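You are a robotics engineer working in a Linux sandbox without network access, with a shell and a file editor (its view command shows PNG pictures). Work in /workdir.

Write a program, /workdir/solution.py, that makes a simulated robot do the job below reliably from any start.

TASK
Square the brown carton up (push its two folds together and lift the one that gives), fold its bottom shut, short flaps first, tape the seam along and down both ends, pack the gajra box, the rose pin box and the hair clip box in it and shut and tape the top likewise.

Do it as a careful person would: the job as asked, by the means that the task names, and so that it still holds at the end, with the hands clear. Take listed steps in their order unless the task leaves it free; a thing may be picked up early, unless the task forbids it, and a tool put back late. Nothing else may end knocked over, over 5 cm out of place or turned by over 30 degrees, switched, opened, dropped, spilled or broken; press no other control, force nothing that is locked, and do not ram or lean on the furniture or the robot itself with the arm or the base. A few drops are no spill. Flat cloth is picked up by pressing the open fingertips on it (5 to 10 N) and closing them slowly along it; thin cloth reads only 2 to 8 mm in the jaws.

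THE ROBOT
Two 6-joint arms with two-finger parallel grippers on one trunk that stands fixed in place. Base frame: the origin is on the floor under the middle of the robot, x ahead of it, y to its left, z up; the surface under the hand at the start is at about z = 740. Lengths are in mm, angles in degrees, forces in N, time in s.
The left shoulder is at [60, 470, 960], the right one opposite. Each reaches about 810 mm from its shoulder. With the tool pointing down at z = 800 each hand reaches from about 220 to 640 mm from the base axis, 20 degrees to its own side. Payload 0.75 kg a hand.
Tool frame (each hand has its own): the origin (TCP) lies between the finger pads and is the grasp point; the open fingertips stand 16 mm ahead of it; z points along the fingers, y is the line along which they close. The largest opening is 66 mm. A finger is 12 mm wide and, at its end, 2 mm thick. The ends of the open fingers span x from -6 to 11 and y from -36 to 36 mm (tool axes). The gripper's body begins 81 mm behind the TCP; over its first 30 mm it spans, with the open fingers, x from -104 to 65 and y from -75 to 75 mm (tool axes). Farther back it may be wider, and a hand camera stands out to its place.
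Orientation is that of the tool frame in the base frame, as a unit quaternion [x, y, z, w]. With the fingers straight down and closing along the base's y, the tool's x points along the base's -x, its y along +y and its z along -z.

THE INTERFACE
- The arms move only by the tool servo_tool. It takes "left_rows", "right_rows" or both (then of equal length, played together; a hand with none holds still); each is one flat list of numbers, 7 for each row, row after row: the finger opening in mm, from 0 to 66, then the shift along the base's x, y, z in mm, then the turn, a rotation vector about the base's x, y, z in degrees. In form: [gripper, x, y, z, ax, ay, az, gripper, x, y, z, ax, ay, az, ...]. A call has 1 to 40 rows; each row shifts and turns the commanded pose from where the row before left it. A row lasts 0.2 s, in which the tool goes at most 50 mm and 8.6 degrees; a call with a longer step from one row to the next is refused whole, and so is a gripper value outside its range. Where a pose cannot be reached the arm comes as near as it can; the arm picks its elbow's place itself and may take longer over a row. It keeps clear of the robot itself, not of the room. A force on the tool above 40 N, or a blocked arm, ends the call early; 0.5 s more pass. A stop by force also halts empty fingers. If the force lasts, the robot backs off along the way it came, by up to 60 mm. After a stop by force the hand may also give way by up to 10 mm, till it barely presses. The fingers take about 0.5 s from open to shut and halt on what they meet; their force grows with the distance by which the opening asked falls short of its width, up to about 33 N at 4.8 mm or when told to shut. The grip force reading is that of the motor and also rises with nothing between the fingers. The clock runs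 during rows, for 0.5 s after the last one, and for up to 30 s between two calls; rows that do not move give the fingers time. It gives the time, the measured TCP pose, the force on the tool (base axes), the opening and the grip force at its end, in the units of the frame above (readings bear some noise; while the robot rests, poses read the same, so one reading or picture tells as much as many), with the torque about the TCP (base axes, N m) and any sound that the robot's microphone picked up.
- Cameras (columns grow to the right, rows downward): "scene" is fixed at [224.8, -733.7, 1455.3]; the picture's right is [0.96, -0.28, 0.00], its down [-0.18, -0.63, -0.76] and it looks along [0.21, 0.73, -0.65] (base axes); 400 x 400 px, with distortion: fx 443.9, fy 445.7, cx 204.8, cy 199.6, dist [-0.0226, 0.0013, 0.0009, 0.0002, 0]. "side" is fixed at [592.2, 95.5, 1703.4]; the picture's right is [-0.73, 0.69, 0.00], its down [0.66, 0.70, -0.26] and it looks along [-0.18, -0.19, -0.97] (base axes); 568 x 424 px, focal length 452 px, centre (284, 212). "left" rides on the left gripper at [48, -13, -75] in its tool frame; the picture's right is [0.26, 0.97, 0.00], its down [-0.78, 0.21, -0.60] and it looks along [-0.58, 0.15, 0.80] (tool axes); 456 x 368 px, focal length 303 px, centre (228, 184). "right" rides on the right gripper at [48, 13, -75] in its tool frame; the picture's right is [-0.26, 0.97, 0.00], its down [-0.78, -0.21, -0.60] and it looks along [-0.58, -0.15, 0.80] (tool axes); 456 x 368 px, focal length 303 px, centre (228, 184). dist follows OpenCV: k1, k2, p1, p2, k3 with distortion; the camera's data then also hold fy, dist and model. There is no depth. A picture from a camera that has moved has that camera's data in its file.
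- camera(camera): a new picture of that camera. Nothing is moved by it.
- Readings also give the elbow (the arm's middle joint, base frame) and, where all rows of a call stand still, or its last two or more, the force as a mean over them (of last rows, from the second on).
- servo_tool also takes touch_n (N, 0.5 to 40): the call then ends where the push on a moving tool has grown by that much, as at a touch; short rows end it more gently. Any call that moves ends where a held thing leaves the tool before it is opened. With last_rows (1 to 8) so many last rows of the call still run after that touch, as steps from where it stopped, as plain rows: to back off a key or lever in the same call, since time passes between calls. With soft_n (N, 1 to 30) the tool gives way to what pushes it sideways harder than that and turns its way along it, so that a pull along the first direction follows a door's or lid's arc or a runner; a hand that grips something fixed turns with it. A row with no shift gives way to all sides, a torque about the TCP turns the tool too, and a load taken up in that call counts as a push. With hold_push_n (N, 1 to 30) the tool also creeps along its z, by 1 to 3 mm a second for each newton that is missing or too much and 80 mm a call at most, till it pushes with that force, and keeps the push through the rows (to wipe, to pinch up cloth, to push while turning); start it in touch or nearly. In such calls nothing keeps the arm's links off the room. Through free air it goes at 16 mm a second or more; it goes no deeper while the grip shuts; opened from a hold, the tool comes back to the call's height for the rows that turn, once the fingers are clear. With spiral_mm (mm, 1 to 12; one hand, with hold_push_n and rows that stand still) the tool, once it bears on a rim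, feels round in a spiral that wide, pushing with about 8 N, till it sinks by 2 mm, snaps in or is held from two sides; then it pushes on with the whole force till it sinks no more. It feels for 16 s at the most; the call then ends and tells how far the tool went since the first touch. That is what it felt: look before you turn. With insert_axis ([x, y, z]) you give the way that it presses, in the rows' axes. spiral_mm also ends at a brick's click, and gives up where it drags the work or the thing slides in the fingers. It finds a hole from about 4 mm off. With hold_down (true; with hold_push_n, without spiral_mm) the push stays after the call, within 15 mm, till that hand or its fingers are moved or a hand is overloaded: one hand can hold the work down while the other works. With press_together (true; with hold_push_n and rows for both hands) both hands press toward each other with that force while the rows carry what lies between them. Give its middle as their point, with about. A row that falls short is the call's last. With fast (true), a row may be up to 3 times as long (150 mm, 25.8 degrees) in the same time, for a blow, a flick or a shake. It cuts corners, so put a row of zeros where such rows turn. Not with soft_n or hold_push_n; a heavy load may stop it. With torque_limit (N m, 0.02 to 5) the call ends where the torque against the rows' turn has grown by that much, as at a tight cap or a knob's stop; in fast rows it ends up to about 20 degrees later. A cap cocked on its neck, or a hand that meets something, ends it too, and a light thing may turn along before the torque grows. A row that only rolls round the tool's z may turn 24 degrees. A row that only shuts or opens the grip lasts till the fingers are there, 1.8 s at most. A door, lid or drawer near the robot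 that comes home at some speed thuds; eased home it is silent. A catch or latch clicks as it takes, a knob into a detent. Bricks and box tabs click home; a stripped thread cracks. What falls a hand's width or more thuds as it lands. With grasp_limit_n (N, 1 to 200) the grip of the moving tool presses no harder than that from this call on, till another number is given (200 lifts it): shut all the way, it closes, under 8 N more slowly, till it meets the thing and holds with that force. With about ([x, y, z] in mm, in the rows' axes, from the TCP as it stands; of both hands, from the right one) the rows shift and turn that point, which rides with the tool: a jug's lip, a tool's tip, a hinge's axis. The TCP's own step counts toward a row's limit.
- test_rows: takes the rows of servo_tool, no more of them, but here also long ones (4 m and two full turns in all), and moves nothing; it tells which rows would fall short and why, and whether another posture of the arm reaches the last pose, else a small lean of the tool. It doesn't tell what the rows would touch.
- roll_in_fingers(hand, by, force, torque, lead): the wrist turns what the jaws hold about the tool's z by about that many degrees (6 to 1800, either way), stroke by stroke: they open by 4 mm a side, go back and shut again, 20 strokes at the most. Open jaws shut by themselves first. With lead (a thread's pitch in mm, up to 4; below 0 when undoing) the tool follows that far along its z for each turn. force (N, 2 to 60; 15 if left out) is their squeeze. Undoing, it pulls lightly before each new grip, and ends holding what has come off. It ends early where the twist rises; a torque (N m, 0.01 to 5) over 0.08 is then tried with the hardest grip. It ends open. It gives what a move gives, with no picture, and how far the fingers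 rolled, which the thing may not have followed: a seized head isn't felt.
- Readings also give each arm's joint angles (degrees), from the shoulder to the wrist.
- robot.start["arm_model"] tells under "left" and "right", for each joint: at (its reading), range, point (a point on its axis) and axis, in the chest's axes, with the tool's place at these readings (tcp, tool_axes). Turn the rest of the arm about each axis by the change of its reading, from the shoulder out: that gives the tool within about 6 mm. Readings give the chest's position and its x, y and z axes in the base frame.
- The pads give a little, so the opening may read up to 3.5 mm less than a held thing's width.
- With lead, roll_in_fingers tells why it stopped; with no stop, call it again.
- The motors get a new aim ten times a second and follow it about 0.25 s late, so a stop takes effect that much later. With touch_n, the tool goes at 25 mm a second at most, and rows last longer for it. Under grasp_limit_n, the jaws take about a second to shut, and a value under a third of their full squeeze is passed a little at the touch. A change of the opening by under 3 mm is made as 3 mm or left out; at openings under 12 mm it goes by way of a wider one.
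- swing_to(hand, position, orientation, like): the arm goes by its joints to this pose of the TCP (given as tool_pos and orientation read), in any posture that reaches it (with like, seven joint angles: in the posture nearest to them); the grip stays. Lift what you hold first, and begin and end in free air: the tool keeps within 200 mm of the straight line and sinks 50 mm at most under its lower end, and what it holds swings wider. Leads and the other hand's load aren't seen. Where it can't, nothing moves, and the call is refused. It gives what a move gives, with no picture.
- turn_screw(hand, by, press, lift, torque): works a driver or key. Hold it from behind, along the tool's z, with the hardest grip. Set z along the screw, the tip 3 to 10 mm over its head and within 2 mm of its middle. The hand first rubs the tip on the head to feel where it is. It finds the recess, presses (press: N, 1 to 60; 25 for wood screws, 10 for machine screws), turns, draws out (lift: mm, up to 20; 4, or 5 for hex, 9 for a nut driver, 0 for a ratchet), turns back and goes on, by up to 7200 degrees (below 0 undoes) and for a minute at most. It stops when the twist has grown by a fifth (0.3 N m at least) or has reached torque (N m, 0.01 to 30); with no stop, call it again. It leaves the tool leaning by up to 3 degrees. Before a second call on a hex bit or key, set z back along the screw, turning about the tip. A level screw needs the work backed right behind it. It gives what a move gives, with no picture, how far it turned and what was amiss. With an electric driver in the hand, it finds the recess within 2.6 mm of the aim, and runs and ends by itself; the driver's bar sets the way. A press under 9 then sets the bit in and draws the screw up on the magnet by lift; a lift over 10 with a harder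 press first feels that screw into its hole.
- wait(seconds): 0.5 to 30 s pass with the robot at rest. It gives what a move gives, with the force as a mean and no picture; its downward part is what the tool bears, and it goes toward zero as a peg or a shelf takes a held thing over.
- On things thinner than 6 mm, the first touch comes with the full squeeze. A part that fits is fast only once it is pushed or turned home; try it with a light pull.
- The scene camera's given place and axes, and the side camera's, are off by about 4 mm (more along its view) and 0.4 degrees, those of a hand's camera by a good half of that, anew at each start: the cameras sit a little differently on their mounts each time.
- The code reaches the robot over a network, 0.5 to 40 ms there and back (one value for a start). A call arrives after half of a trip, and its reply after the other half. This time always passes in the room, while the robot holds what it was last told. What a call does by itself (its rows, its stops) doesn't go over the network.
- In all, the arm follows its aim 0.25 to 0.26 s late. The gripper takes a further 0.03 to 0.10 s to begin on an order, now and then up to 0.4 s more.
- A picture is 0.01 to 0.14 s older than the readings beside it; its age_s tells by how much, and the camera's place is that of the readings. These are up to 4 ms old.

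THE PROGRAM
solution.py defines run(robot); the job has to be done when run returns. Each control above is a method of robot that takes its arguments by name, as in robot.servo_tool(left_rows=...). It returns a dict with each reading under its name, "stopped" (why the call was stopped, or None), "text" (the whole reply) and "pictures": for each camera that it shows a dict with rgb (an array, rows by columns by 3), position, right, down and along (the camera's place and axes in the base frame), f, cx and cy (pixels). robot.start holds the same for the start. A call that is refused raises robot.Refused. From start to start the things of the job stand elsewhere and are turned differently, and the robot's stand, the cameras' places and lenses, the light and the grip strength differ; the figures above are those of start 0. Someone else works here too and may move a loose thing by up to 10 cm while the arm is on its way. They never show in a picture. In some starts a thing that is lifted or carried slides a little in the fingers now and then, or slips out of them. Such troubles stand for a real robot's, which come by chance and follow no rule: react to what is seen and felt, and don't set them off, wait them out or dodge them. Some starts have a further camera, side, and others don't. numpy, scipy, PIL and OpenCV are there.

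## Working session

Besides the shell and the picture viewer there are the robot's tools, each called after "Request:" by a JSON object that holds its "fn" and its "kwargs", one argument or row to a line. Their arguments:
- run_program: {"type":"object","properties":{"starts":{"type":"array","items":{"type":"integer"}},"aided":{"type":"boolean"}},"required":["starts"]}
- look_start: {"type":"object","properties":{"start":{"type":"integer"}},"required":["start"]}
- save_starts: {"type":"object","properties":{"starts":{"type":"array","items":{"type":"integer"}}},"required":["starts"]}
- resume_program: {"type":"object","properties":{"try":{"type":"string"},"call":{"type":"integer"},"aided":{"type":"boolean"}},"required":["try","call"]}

Start 0 reads:
time_s: 0.0
left_tool_pos: [343.0, 84.0, 971.9]
left_orientation: [0.003, 1.0, 0.01, -0.007]
left_ft_force: [0.2, 0.0, -1.1]
left_moment: [-0.01, 0.0, 0.0]
left_grip_width: 65.9
left_finger_force: 0.1
left_joint angles: [53.8, 26.1, 0.0, 70.0, 0.0, 85.4, 53.5]
left_elbow: [170.2, 319.9, 1202.9]
right_tool_pos: [317.1, -155.9, 1041.6]
right_orientation: [-0.002, 1.0, -0.009, -0.007]
right_ft_force: [-0.1, -0.2, -0.1]
right_moment: [0.01, -0.02, -0.01]
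right_grip_width: 65.9
right_finger_force: 0.1
right_joint angles: [50.7, 9.9, 0.0, 80.8, 0.0, 90.6, 50.4]
right_elbow: [130.0, -385.0, 1245.0]
chest position: [0.0, -0.1, 960.1]
chest axes: [[1.0, 0.0, 0.0], [0.0, 1.0, 0.0], [0.0, 0.0, 1.0]]
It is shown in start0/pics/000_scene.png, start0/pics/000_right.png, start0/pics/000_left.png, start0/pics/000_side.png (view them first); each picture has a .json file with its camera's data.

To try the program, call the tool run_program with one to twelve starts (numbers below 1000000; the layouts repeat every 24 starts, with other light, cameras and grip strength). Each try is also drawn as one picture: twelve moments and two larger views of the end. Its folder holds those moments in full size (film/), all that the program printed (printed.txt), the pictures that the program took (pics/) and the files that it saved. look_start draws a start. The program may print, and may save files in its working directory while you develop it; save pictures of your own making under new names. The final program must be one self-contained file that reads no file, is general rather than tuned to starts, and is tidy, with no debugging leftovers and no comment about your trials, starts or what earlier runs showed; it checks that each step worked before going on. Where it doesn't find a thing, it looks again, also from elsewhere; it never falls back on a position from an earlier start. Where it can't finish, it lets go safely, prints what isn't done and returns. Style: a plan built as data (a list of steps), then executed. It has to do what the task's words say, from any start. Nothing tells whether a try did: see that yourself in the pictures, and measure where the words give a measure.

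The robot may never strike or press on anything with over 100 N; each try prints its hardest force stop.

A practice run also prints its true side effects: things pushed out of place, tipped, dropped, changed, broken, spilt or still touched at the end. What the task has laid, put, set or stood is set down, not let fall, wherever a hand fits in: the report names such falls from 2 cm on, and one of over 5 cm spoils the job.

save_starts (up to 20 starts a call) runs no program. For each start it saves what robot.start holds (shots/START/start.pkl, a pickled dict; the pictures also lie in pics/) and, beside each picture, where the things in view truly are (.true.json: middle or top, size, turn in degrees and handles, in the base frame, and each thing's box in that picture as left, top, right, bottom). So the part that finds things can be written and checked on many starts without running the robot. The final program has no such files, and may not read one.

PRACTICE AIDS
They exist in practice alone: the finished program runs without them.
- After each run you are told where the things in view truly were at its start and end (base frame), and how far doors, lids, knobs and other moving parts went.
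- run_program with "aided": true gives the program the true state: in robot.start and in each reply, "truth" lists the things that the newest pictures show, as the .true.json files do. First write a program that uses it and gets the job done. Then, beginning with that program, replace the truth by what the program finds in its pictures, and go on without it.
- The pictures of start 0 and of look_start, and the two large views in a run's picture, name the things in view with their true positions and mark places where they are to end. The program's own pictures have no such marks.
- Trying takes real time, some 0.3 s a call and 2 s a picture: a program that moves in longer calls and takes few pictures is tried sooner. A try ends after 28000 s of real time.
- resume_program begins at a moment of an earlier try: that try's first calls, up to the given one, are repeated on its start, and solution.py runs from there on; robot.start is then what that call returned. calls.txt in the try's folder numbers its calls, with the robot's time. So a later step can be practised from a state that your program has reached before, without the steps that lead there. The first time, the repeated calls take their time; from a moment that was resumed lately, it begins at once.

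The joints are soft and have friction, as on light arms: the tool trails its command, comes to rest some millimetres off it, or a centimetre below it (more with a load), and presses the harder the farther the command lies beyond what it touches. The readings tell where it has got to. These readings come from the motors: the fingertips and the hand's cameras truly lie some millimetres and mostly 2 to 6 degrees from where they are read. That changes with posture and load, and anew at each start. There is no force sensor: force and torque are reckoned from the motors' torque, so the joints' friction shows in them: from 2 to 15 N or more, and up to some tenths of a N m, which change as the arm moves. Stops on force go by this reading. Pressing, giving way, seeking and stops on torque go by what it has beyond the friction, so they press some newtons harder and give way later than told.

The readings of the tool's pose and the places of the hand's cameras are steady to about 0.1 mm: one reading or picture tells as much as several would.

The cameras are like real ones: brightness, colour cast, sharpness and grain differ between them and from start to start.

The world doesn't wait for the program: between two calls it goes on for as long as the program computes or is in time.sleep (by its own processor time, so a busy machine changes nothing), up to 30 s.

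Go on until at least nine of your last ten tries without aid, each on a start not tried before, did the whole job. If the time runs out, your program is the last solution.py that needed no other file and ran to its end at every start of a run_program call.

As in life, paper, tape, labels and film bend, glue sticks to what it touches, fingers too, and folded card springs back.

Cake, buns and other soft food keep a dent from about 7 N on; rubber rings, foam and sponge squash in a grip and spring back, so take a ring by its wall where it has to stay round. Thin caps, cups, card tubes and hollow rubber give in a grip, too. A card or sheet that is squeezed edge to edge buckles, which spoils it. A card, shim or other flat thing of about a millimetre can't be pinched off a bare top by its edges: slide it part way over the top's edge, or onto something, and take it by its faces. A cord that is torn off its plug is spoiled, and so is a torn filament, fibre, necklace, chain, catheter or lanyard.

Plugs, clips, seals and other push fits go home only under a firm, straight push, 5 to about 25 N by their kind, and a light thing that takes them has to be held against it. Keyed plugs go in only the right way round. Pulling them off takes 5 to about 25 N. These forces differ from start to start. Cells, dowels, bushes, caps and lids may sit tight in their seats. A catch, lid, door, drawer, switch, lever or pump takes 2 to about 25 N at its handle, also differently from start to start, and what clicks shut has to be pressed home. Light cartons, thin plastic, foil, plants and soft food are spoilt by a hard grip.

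```bash
cd /workdir; ls -laR . | head -50; cat start0/pics/*.json; nproc; free -g; python3 -V
```

```text
.:
total 16
drwxr-xr-x  4 agent agent 4096 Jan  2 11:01 .
drwxr-xr-x 22 root  root  4096 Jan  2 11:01 ..
drwxr-xr-x  2 agent agent 4096 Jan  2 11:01 pics
drwxr-xr-x  3 agent agent 4096 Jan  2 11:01 start0

./pics:
total 8
drwxr-xr-x 2 agent agent 4096 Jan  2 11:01 .
drwxr-xr-x 4 agent agent 4096 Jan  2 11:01 ..

./start0:
total 12
drwxr-xr-x 3 agent agent 4096 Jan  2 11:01 .
drwxr-xr-x 4 agent agent 4096 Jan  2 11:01 ..
drwxr-xr-x 2 agent agent 4096 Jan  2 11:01 pics

./start0/pics:
total 1168
drwxr-xr-x 2 agent agent   4096 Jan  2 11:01 .
drwxr-xr-x 3 agent agent   4096 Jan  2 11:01 ..
-rw-r--r-- 1 agent agent    195 Jan  1  1970 000_left.json
-rw-r--r-- 1 agent agent 232696 Jan  1  1970 000_left.png
-rw-r--r-- 1 agent agent    198 Jan  1  1970 000_right.json
-rw-r--r-- 1 agent agent 279256 Jan  1  1970 000_right.png
-rw-r--r-- 1 agent agent    275 Jan  1  1970 000_scene.json
-rw-r--r-- 1 agent agent 243549 Jan  1  1970 000_scene.png
-rw-r--r-- 1 agent agent    194 Jan  1  1970 000_side.json
-rw-r--r-- 1 agent agent 407703 Jan  1  1970 000_side.png
{"position": [295.6, 71.1, 1048.0], "right": [-0.2505, 0.9678, 0.0236], "down": [0.7853, 0.1889, 0.5897], "along": [0.5662, 0.1662, -0.8073], "f": 303.4, "cx": 228.0, "cy": 184.0, "age_s": 0.021}{"position": [269.1, -142.5, 1117.1], "right": [0.2523, 0.9674, -0.0209], "down": [0.7853, -0.1921, 0.5886], "along": [0.5653, -0.1648, -0.8082], "f": 303.4, "cx": 228.0, "cy": 184.0, "age_s": 0.02}{"position": [224.8, -733.7, 1455.3], "right": [0.9597, -0.2809, 0.0], "down": [-0.1835, -0.6268, -0.7573], "along": [0.2128, 0.7268, -0.6531], "f": 443.9, "cx": 204.8, "cy": 199.6, "fy": 445.7, "dist": [-0.0226, 0.0013, 0.0009, 0.0002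, 0], "model": "radial", "age_s": 0.097}{"position": [592.2, 95.5, 1703.4], "right": [-0.7286, 0.685, 0.0], "down": [0.6615, 0.7037, -0.2593], "along": [-0.1776, -0.1889, -0.9658], "f": 452.2, "cx": 284.0, "cy": 212.0, "age_s": 0.084}2
               total        used        free      shared  buff/cache   available
Mem:               3           0           3           0           0           3
Swap:              0           0           0
Python 3.13.15
```

View /workdir/start0/pics/000_scene.png

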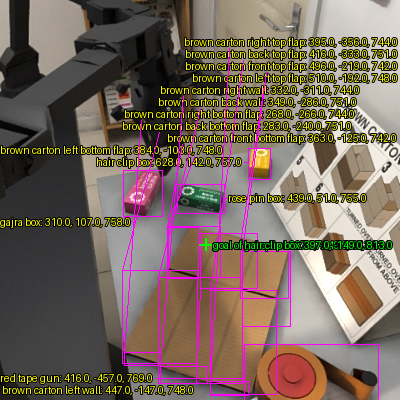

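View /workdir/start0/pics/000_side.png

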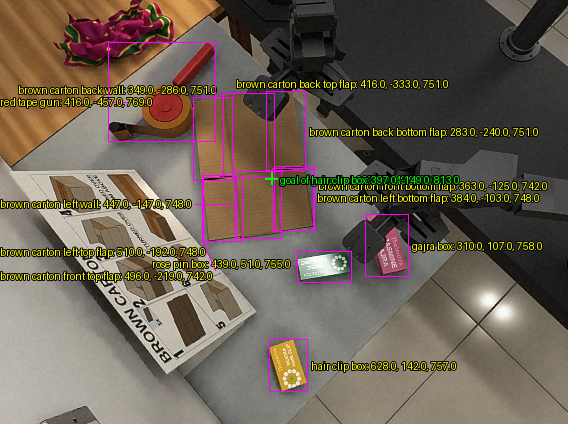

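View /workdir/start0/pics/000_left.png

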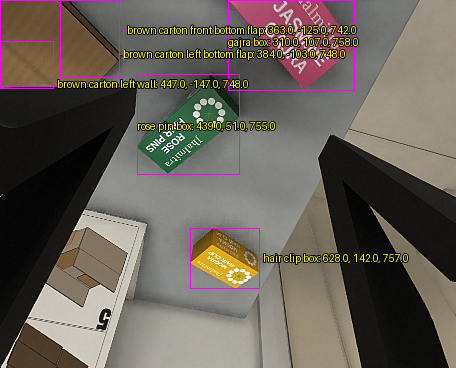

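View /workdir/start0/pics/000_right.png

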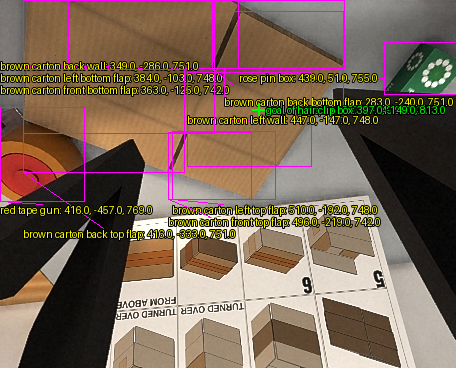

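Request:
{"fn": "save_starts", "kwargs": {
  "starts": [0,1,2,3,4,5,6,7,8,9,10,11,12,13,14,15,16,17,18,19]
}}

```text
shots/0: start.pkl, pics/000_scene.true.json, pics/000_right.true.json, pics/000_left.true.json, pics/000_side.true.json
shots/1: start.pkl, pics/000_scene.true.json, pics/000_right.true.json, pics/000_left.true.json, pics/000_side.true.json
shots/2: start.pkl, pics/000_scene.true.json, pics/000_right.true.json, pics/000_left.true.json, pics/000_side.true.json
shots/3: start.pkl, pics/000_scene.true.json, pics/000_right.true.json, pics/000_left.true.json, pics/000_side.true.json
shots/4: start.pkl, pics/000_scene.true.json, pics/000_right.true.json, pics/000_left.true.json, pics/000_side.true.json
shots/5: start.pkl, pics/000_scene.true.json, pics/000_right.true.json, pics/000_left.true.json, pics/000_side.true.json
shots/6: start.pkl, pics/000_scene.true.json, pics/000_right.true.json, pics/000_left.true.json, pics/000_side.true.json
shots/7: start.pkl, pics/000_scene.true.json, pics/000_right.true.json, pics/000_left.true.json, pics/000_side.true.json
shots/8: start.pkl, pics/000_scene.true.json, pics/000_right.true.json, pics/000_left.true.json, pics/000_side.true.json
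shots/9: start.pkl, pics/000_scene.true.json, pics/000_right.true.json, pics/000_left.true.json, pics/000_side.true.json
shots/10: start.pkl, pics/000_scene.true.json, pics/000_right.true.json, pics/000_left.true.json, pics/000_side.true.json
shots/11: start.pkl, pics/000_scene.true.json, pics/000_right.true.json, pics/000_left.true.json, pics/000_side.true.json
shots/12: start.pkl, pics/000_scene.true.json, pics/000_right.true.json, pics/000_left.true.json, pics/000_side.true.json
shots/13: start.pkl, pics/000_scene.true.json, pics/000_right.true.json, pics/000_left.true.json, pics/000_side.true.json
shots/14: start.pkl, pics/000_scene.true.json, pics/000_right.true.json, pics/000_left.true.json, pics/000_side.true.json
shots/15: start.pkl, pics/000_scene.true.json, pics/000_right.true.json, pics/000_left.true.json, pics/000_side.true.json
shots/16: start.pkl, pics/000_scene.true.json, pics/000_right.true.json, pics/000_left.true.json, pics/000_side.true.json
shots/17: start.pkl, pics/000_scene.true.json, pics/000_right.true.json, pics/000_left.true.json, pics/000_side.true.json
shots/18: start.pkl, pics/000_scene.true.json, pics/000_right.true.json, pics/000_left.true.json, pics/000_side.true.json
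shots/19: start.pkl, pics/000_scene.true.json, pics/000_right.true.json, pics/000_left.true.json, pics/000_side.true.json
```

Request:
{"fn": "save_starts", "kwargs": {
  "starts": [20,21,22,23]
}}

```text
shots/20: start.pkl, pics/000_scene.true.json, pics/000_right.true.json, pics/000_left.true.json, pics/000_side.true.json
shots/21: start.pkl, pics/000_scene.true.json, pics/000_right.true.json, pics/000_left.true.json, pics/000_side.true.json
shots/22: start.pkl, pics/000_scene.true.json, pics/000_right.true.json, pics/000_left.true.json, pics/000_side.true.json
shots/23: start.pkl, pics/000_scene.true.json, pics/000_right.true.json, pics/000_left.true.json, pics/000_side.true.json
```

```bash
cd /workdir; ls -R shots/0; cat shots/0/pics/000_side.true.json; echo; python3 -c "
import pickle,numpy as np
d=pickle.load(open('shots/0/start.pkl','rb'))
for k,v in d.items():
    if k=='pictures':
        for c,p in v.items(): print(c,{a:(b if a!='rgb' else b.shape) for a,b in p.items()})
    else: print(k,':',v)
"; pip list 2>/dev/null
```

```text
shots/0:
pics
start.pkl

shots/0/pics:
000_left.json
000_left.png
000_left.true.json
000_right.json
000_right.png
000_right.true.json
000_scene.json
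000_scene.png
000_scene.true.json
000_side.json
000_side.png
000_side.true.json
{"time_s": 0.0, "things": [{"name": "gajra box", "centre": [310.0, 107.0, 758.0], "size": [125.0, 52.0, 36.0], "yaw": 60.0, "tilt": 0, "foot_top_z": [740.0, 776.0], "box": [365, 214, 408, 276]}, {"name": "brown carton inside", "top": [397.0, -149.0, 813.0], "size": [188.0, 128.0], "yaw": -125.0}, {"name": "rose pin box", "centre": [439.0, 51.0, 755.0], "size": [105.0, 45.0, 30.0], "yaw": -34.0, "tilt": 0, "foot_top_z": [740.0, 770.0], "box": [297, 251, 351, 282]}, {"name": "hair clip box", "centre": [628.0, 142.0, 757.0], "size": [85.0, 50.0, 34.0], "yaw": -115.0, "tilt": 0, "foot_top_z": [740.0, 774.0], "box": [269, 339, 307, 391]}, {"name": "brown carton left bottom flap", "centre": [384.0, -103.0, 748.0], "handles": [[348.0, -105.0, 749.0]], "moves": "turns", "axis": [-0.57, -0.82, 0.03], "pivot": [413.0, -123.0, 748.0], "now": 0.0, "shut_open": [90.0, 0.0], "box": [272, 168, 313, 231]}, {"name": "brown carton front bottom flap", "centre": [363.0, -125.0, 742.0], "handles": [[359.0, -83.0, 742.0]], "moves": "turns", "axis": [0.58, 0.82, 0.0], "pivot": [392.0, -146.0, 742.0], "now": 0.0, "shut_open": [90.0, 0.0], "box": [274, 166, 314, 231]}, {"name": "brown carton back bottom flap", "centre": [283.0, -240.0, 751.0], "handles": [[242.0, -250.0, 751.0]], "moves": "turns", "axis": [-0.58, -0.82, 0.0], "pivot": [312.0, -260.0, 751.0], "now": 0.0, "shut_open": [90.0, 0.0], "box": [266, 91, 305, 170]}, {"name": "brown carton left wall", "centre": [447.0, -147.0, 748.0], "moves": "turns", "axis": [-0.82, 0.58, 0.0], "pivot": [407.0, -205.0, 749.0], "now": 2.0, "shut_open": [90.0, 0.0], "box": [234, 171, 281, 238]}, {"name": "brown carton right bottom flap", "centre": [268.0, -266.0, 744.0], "handles":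 [[259.0, -232.0, 743.0]], "moves": "turns", "axis": [0.57, 0.82, -0.03], "pivot": [298.0, -287.0, 744.0], "now": -0.0, "shut_open": [90.0, 0.0]}, {"name": "brown carton back wall", "centre": [349.0, -286.0, 751.0], "moves": "turns", "axis": [-0.82, 0.58, 0.0], "pivot": [292.0, -368.0, 749.0], "now": 178.0, "shut_open": [90.0, 0.0], "box": [223, 93, 274, 177]}, {"name": "brown carton right wall", "centre": [332.0, -311.0, 744.0], "moves": "turns", "axis": [-0.82, 0.58, 0.0], "pivot": [372.0, -254.0, 743.0], "now": 2.0, "shut_open": [90.0, 0.0]}, {"name": "brown carton left top flap", "centre": [510.0, -192.0, 748.0], "handles": [[533.0, -208.0, 748.0]], "moves": "turns", "axis": [0.57, 0.82, -0.03], "pivot": [481.0, -171.0, 748.0], "now": 0.0, "shut_open": [90.0, 0.0], "box": [203, 177, 242, 241]}, {"name": "brown carton front top flap", "centre": [496.0, -219.0, 742.0], "handles": [[518.0, -234.0, 742.0]], "moves": "turns", "axis": [-0.58, -0.82, 0.0], "pivot": [467.0, -198.0, 742.0], "now": 0.0, "shut_open": [90.0, 0.0], "box": [202, 175, 236, 241]}, {"name": "brown carton back top flap", "centre": [416.0, -333.0, 751.0], "handles": [[438.0, -349.0, 751.0]], "moves": "turns", "axis": [0.58, 0.82, 0.0], "pivot": [386.0, -313.0, 751.0], "now": 0.0, "shut_open": [90.0, 0.0], "box": [193, 97, 232, 180]}, {"name": "brown carton right top flap", "centre": [395.0, -356.0, 744.0], "handles": [[417.0, -371.0, 744.0]], "moves": "turns", "axis": [-0.57, -0.82, 0.03], "pivot": [366.0, -335.0, 744.0], "now": -0.0, "shut_open": [90.0, 0.0]}, {"name": "red tape gun", "centre": [416.0, -457.0, 769.0], "size": [307.0, 125.0, 58.0], "yaw": 11.0, "tilt": 0, "foot_top_z": [740.0, 798.0], "handles": [[328.0, -491.0, 769.0]], "box": [108, 42, 215, 141]}]}
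stopped : None
text : time_s: 0.0
left_tool_pos: [343.0, 84.0, 971.9]
left_orientation: [0.003, 1.0, 0.01, -0.007]
left_ft_force: [0.2, 0.0, -1.1]
left_moment: [-0.01, 0.0, 0.0]
left_grip_width: 65.9
left_finger_force: 0.1
left_joint angles: [53.8, 26.1, 0.0, 70.0, 0.0, 85.4, 53.5]
left_elbow: [170.2, 319.9, 1202.9]
right_tool_pos: [317.1, -155.9, 1041.6]
right_orientation: [-0.002, 1.0, -0.009, -0.007]
right_ft_force: [-0.1, -0.2, -0.1]
right_moment: [0.01, -0.02, -0.01]
right_grip_width: 65.9
right_finger_force: 0.1
right_joint angles: [50.7, 9.9, 0.0, 80.8, 0.0, 90.6, 50.4]
right_elbow: [130.0, -385.0, 1245.0]
chest position: [0.0, -0.1, 960.1]
chest axes: [[1.0, 0.0, 0.0], [0.0, 1.0, 0.0], [0.0, 0.0, 1.0]]
time_s : 0.0
left_tool_pos : [343.0, 84.0, 971.9]
left_orientation : [0.003, 1.0, 0.01, -0.007]
left_ft_force : [0.2, 0.0, -1.1]
left_moment : [-0.01, 0.0, 0.0]
left_grip_width : 65.9
left_finger_force : 0.1
left_joint angles : [53.8, 26.1, 0.0, 70.0, 0.0, 85.4, 53.5]
left_elbow : [170.2, 319.9, 1202.9]
right_tool_pos : [317.1, -155.9, 1041.6]
right_orientation : [-0.002, 1.0, -0.009, -0.007]
right_ft_force : [-0.1, -0.2, -0.1]
right_moment : [0.01, -0.02, -0.01]
right_grip_width : 65.9
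right_finger_force : 0.1
right_joint angles : [50.7, 9.9, 0.0, 80.8, 0.0, 90.6, 50.4]
right_elbow : [130.0, -385.0, 1245.0]
chest position : [0.0, -0.1, 960.1]
chest axes : [[1.0, 0.0, 0.0], [0.0, 1.0, 0.0], [0.0, 0.0, 1.0]]
scene {'position': array([ 224.8, -733.7, 1455.3]), 'right': array([ 0.9597, -0.2809,  0.    ]), 'down': array([-0.1835, -0.6268, -0.7573]), 'along': array([ 0.2128,  0.7268, -0.6531]), 'f': 443.9, 'cx': 204.8, 'cy': 199.6, 'fy': 445.7, 'dist': array([-0.0226,  0.0013,  0.0009,  0.0002,  0.    ]), 'model': 'radial', 'age_s': 0.097, 'rgb': (400, 400, 3)}
right {'position': array([ 269.1, -142.5, 1117.1]), 'right': array([ 0.2523,  0.9674, -0.0209]), 'down': array([ 0.7853, -0.1921,  0.5886]), 'along': array([ 0.5653, -0.1648, -0.8082]), 'f': 303.4, 'cx': 228.0, 'cy': 184.0, 'age_s': 0.02, 'rgb': (368, 456, 3)}
left {'position': array([ 295.6,   71.1, 1048. ]), 'right': array([-0.2505,  0.9678,  0.0236]), 'down': array([0.7853, 0.1889, 0.5897]), 'along': array([ 0.5662,  0.1662, -0.8073]), 'f': 303.4, 'cx': 228.0, 'cy': 184.0, 'age_s': 0.021, 'rgb': (368, 456, 3)}
side {'position': array([ 592.2,   95.5, 1703.4]), 'right': array([-0.7286,  0.685 ,  0.    ]), 'down': array([ 0.6615,  0.7037, -0.2593]), 'along': array([-0.1776, -0.1889, -0.9658]), 'f': 452.2, 'cx': 284.0, 'cy': 212.0, 'age_s': 0.084, 'rgb': (424, 568, 3)}
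arm_model : {'left': {'at': [53.77, 26.09, 0.0, 69.96, -0.03, 85.39, 53.46], 'range': [[-175.0, 175.0], [-104.0, 70.0], [0.0, 0.0], [2.0, 178.0], [-175.0, 175.0], [-105.0, 126.0], [-175.0, 175.0]], 'point': [[60.0, 470.0, -48.1], [60.0, 470.0, 0.0], [60.0, 470.0, 0.0], [169.6, 320.4, 243.2], [287.2, 160.0, 222.1], [345.9, 79.8, 211.6], [344.4, 82.0, 106.9]], 'axis': [[0.0, 0.0, -1.0], [0.8066, 0.5911, 0.0], [0.0, 0.0, 0.0], [0.8066, 0.5911, 0.0], [-0.5878, 0.8021, 0.1055], [0.8066, 0.591, 0.0005], [0.0145, -0.0206, 0.9997]], 'slides': [False, False, False, False, False, False, False], 'tcp': [343.1, 83.9, 11.9], 'tool_axes': [[-0.9999, 0.0044, 0.0138], [0.0047, 0.9998, 0.0206], [-0.0137, 0.0206, -0.9997]]}, 'right': {'at': [50.68, 9.93, 0.0, 80.8, 0.03, 90.59, 50.41], 'range': [[-175.0, 175.0], [-104.0, 70.0], [0.0, 0.0], [2.0, 178.0], [-175.0, 175.0], [-105.0, 126.0], [-175.0, 175.0]], 'point': [[60.0, -470.0, -48.0], [60.0, -470.0, 0.0], [60.0, -470.0, 0.0], [129.9, -384.6, 285.2], [256.7, -229.9, 282.7], [320.0, -152.5, 281.4], [318.4, -154.4, 176.7]], 'axis': [[0.0, 0.0, 1.0], [-0.7737, 0.6336, 0.0], [0.0, 0.0, 0.0], [-0.7737, 0.6336, 0.0], [0.6336, 0.7736, -0.0127], [-0.7736, 0.6336, 0.0005], [-0.015, -0.0175, -0.9997]], 'slides': [False, False, False, False, False, False, False], 'tcp': [317.1, -156.0, 81.7], 'tool_axes': [[-0.9999, -0.0038, 0.0142], [-0.0041, 0.9998, -0.0174], [-0.0142, -0.0175, -0.9997]]}}
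```

```bash
cd /workdir; mkdir -p v; python3 -c "
import pickle,numpy as np,cv2
from PIL import Image
for cam in ['scene','side']:
  ims=[]
  for s in range(24):
    d=pickle.load(open(f'shots/{s}/start.pkl','rb'))
    if cam in d['pictures']:
        im=d['pictures'][cam]['rgb'].copy()
        print(s,cam,im.shape,d['pictures'][cam]['position'],d['pictures'][cam]['along'],d['pictures'][cam]['f'])
        im=cv2.resize(im,(400,int(400*im.shape[0]/im.shape[1])),interpolation=cv2.INTER_AREA)
        c=np.zeros((400,400,3),np.uint8);c[:im.shape[0]]=im[:400]
    else: c=np.zeros((400,400,3),np.uint8)
    cv2.putText(c,str(s),(5,25),0,0.8,(255,255,0),2)
    ims.append(c)
  for k in range(2):
    Image.fromarray(np.vstack([np.hstack(ims[k*12+i*4:k*12+i*4+4]) for i in range(3)])).save(f'v/{cam}{k}.png')
d=pickle.load(open(f'shots/0/start.pkl','rb'))
for c,p in d['pictures'].items():
    Image.fromarray(cv2.resize(p['rgb'],None,fx=2.5,fy=2.5,interpolation=cv2.INTER_CUBIC)).save(f'v/s0_{c}.png')
"
```

```text
0 scene (400, 400, 3) [ 224.8 -733.7 1455.3] [ 0.2128  0.7268 -0.6531] 443.9
1 scene (400, 400, 3) [-139.9  417.8 1338.1] [ 0.5994 -0.5853 -0.5461] 452.8
2 scene (400, 400, 3) [ 155.3  862.3 1632.9] [ 0.1753 -0.7452 -0.6434] 525.0
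3 scene (400, 400, 3) [ 124.  -717.7 1390.1] [ 0.3844  0.695  -0.6076] 479.5
4 scene (400, 400, 3) [  52.  -757.1 1849.5] [ 0.2766  0.4889 -0.8273] 525.0
5 scene (400, 400, 3) [ 235.4  471.9 1361.6] [ 0.1767 -0.7627 -0.6222] 465.9
6 scene (400, 400, 3) [ 258.8 -733.2 1395.6] [ 0.2447  0.7087 -0.6618] 516.1
7 scene (400, 400, 3) [-307.3  544.4 2179.7] [ 0.4532 -0.3683 -0.8118] 525.0
8 scene (400, 400, 3) [ 105.5 -675.1 1403.4] [ 0.421   0.6065 -0.6744] 525.0
9 scene (400, 400, 3) [ 192.1 -768.2 1343.1] [ 0.2455  0.7653 -0.5951] 410.3
10 scene (400, 400, 3) [ 288.2 -562.2 1522. ] [ 0.1845  0.5407 -0.8207] 424.8
11 scene (400, 400, 3) [ 313.9 -674.5 1466.2] [ 0.1404  0.6752 -0.7241] 415.8
12 scene (400, 400, 3) [  85.6  630.4 1305.2] [ 0.4461 -0.7157 -0.5373] 494.7
13 scene (400, 400, 3) [ 173.9 -595.5 1438.2] [ 0.3702  0.6647 -0.6489] 432.3
14 scene (400, 400, 3) [ -89.5 -935.7 1589.9] [ 0.3781  0.6781 -0.6303] 525.0
15 scene (400, 400, 3) [  64.3  364.8 1510.7] [ 0.3996 -0.5005 -0.768 ] 393.0
16 scene (400, 400, 3) [ -77.2  395.6 1519. ] [ 0.4684 -0.5048 -0.7251] 520.9
17 scene (400, 400, 3) [ 114.6 -621.7 1495.2] [ 0.4442  0.4946 -0.7471] 464.9
18 scene (400, 400, 3) [ 257.  -706.5 1330. ] [ 0.1962  0.7558 -0.6248] 408.9
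19 scene (400, 400, 3) [ 125.2 -666.7 1411.7] [ 0.3653  0.6177 -0.6964] 525.0
20 scene (400, 400, 3) [ 224.4 -556.7 1525.8] [ 0.2796  0.5985 -0.7507] 411.0
21 scene (400, 400, 3) [  53.3 -897.8 1583.1] [ 0.3117  0.7383 -0.5981] 525.0
22 scene (400, 400, 3) [ 236.4 -680.1 1454.7] [ 0.2194  0.6557 -0.7224] 435.0
23 scene (400, 400, 3) [ 316.5 -721.4 1343.9] [ 0.1631  0.7825 -0.6009] 393.5
0 side (424, 568, 3) [ 592.2   95.5 1703.4] [-0.1776 -0.1889 -0.9658] 452.2
1 side (424, 568, 3) [ -96.9  -19.7 2016.4] [ 0.4138 -0.0738 -0.9074] 582.5
2 side (424, 568, 3) [ 729.6   55.9 2055.1] [-0.255  -0.1397 -0.9568] 582.5
3 side (424, 568, 3) [ 170.2 -108.6 1721.3] [ 0.238   0.0448 -0.9702] 582.5
4 side (424, 568, 3) [ 594.9  -87.9 1716.4] [-0.3018 -0.0394 -0.9525] 582.5
5 side (424, 568, 3) [ 176.4 -363.4 1684.6] [ 0.3064  0.15   -0.94  ] 582.5
6 side (424, 568, 3) [ 217.5   65.7 1735.4] [ 0.2155 -0.059  -0.9747] 453.4
7 side (424, 568, 3) [ 161.4  -37.4 1704.5] [ 0.2701  0.0225 -0.9626] 473.2
8 side (424, 568, 3) [ 550.8 -341.4 1658.5] [-0.1146  0.275  -0.9546] 522.9
9 side (424, 568, 3) [ 174.3  132.6 1676.7] [ 0.3343 -0.2816 -0.8994] 582.5
10 side (424, 568, 3) [  15.5  160.6 1999.2] [ 0.3762 -0.1455 -0.915 ] 582.5
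11 side (424, 568, 3) [  79.2  208.7 1987.4] [ 0.3612 -0.2464 -0.8993] 582.5
12 side (424, 568, 3) [  57.8  218.  2015.8] [ 0.356  -0.2093 -0.9107] 582.5
13 side (424, 568, 3) [ 159.5  174.6 1668.1] [ 0.3414 -0.15   -0.9279] 477.3
14 side (424, 568, 3) [ -10.1  153.2 2012.9] [ 0.3333 -0.1729 -0.9268] 582.5
15 side (424, 568, 3) [ 708.9   84.3 1672. ] [-0.2885 -0.2    -0.9363] 416.2
16 side (424, 568, 3) [ 545.2  126.5 1717.8] [-0.1617 -0.238  -0.9577] 582.5
17 side (424, 568, 3) [ 716.9  -17.5 1704.5] [-0.2795 -0.1522 -0.948 ] 421.7
18 side (424, 568, 3) [ 169.9   38.1 1661.7] [ 0.3162 -0.0776 -0.9455] 553.2
19 side (424, 568, 3) [-163.2  327.8 2345.2] [ 0.3499 -0.2439 -0.9045] 582.5
20 side (424, 568, 3) [  90.6  253.  1990.4] [ 0.3338 -0.2247 -0.9155] 582.5
21 side (424, 568, 3) [ 145.   184.3 1663.9] [ 0.3213 -0.2121 -0.9229] 511.5
22 side (424, 568, 3) [ 220.4   54.1 1681.2] [ 0.2711 -0.1322 -0.9534] 523.6
23 side (424, 568, 3) [ 263.3  198.2 1681.9] [ 0.2099 -0.2869 -0.9347] 450.8
```

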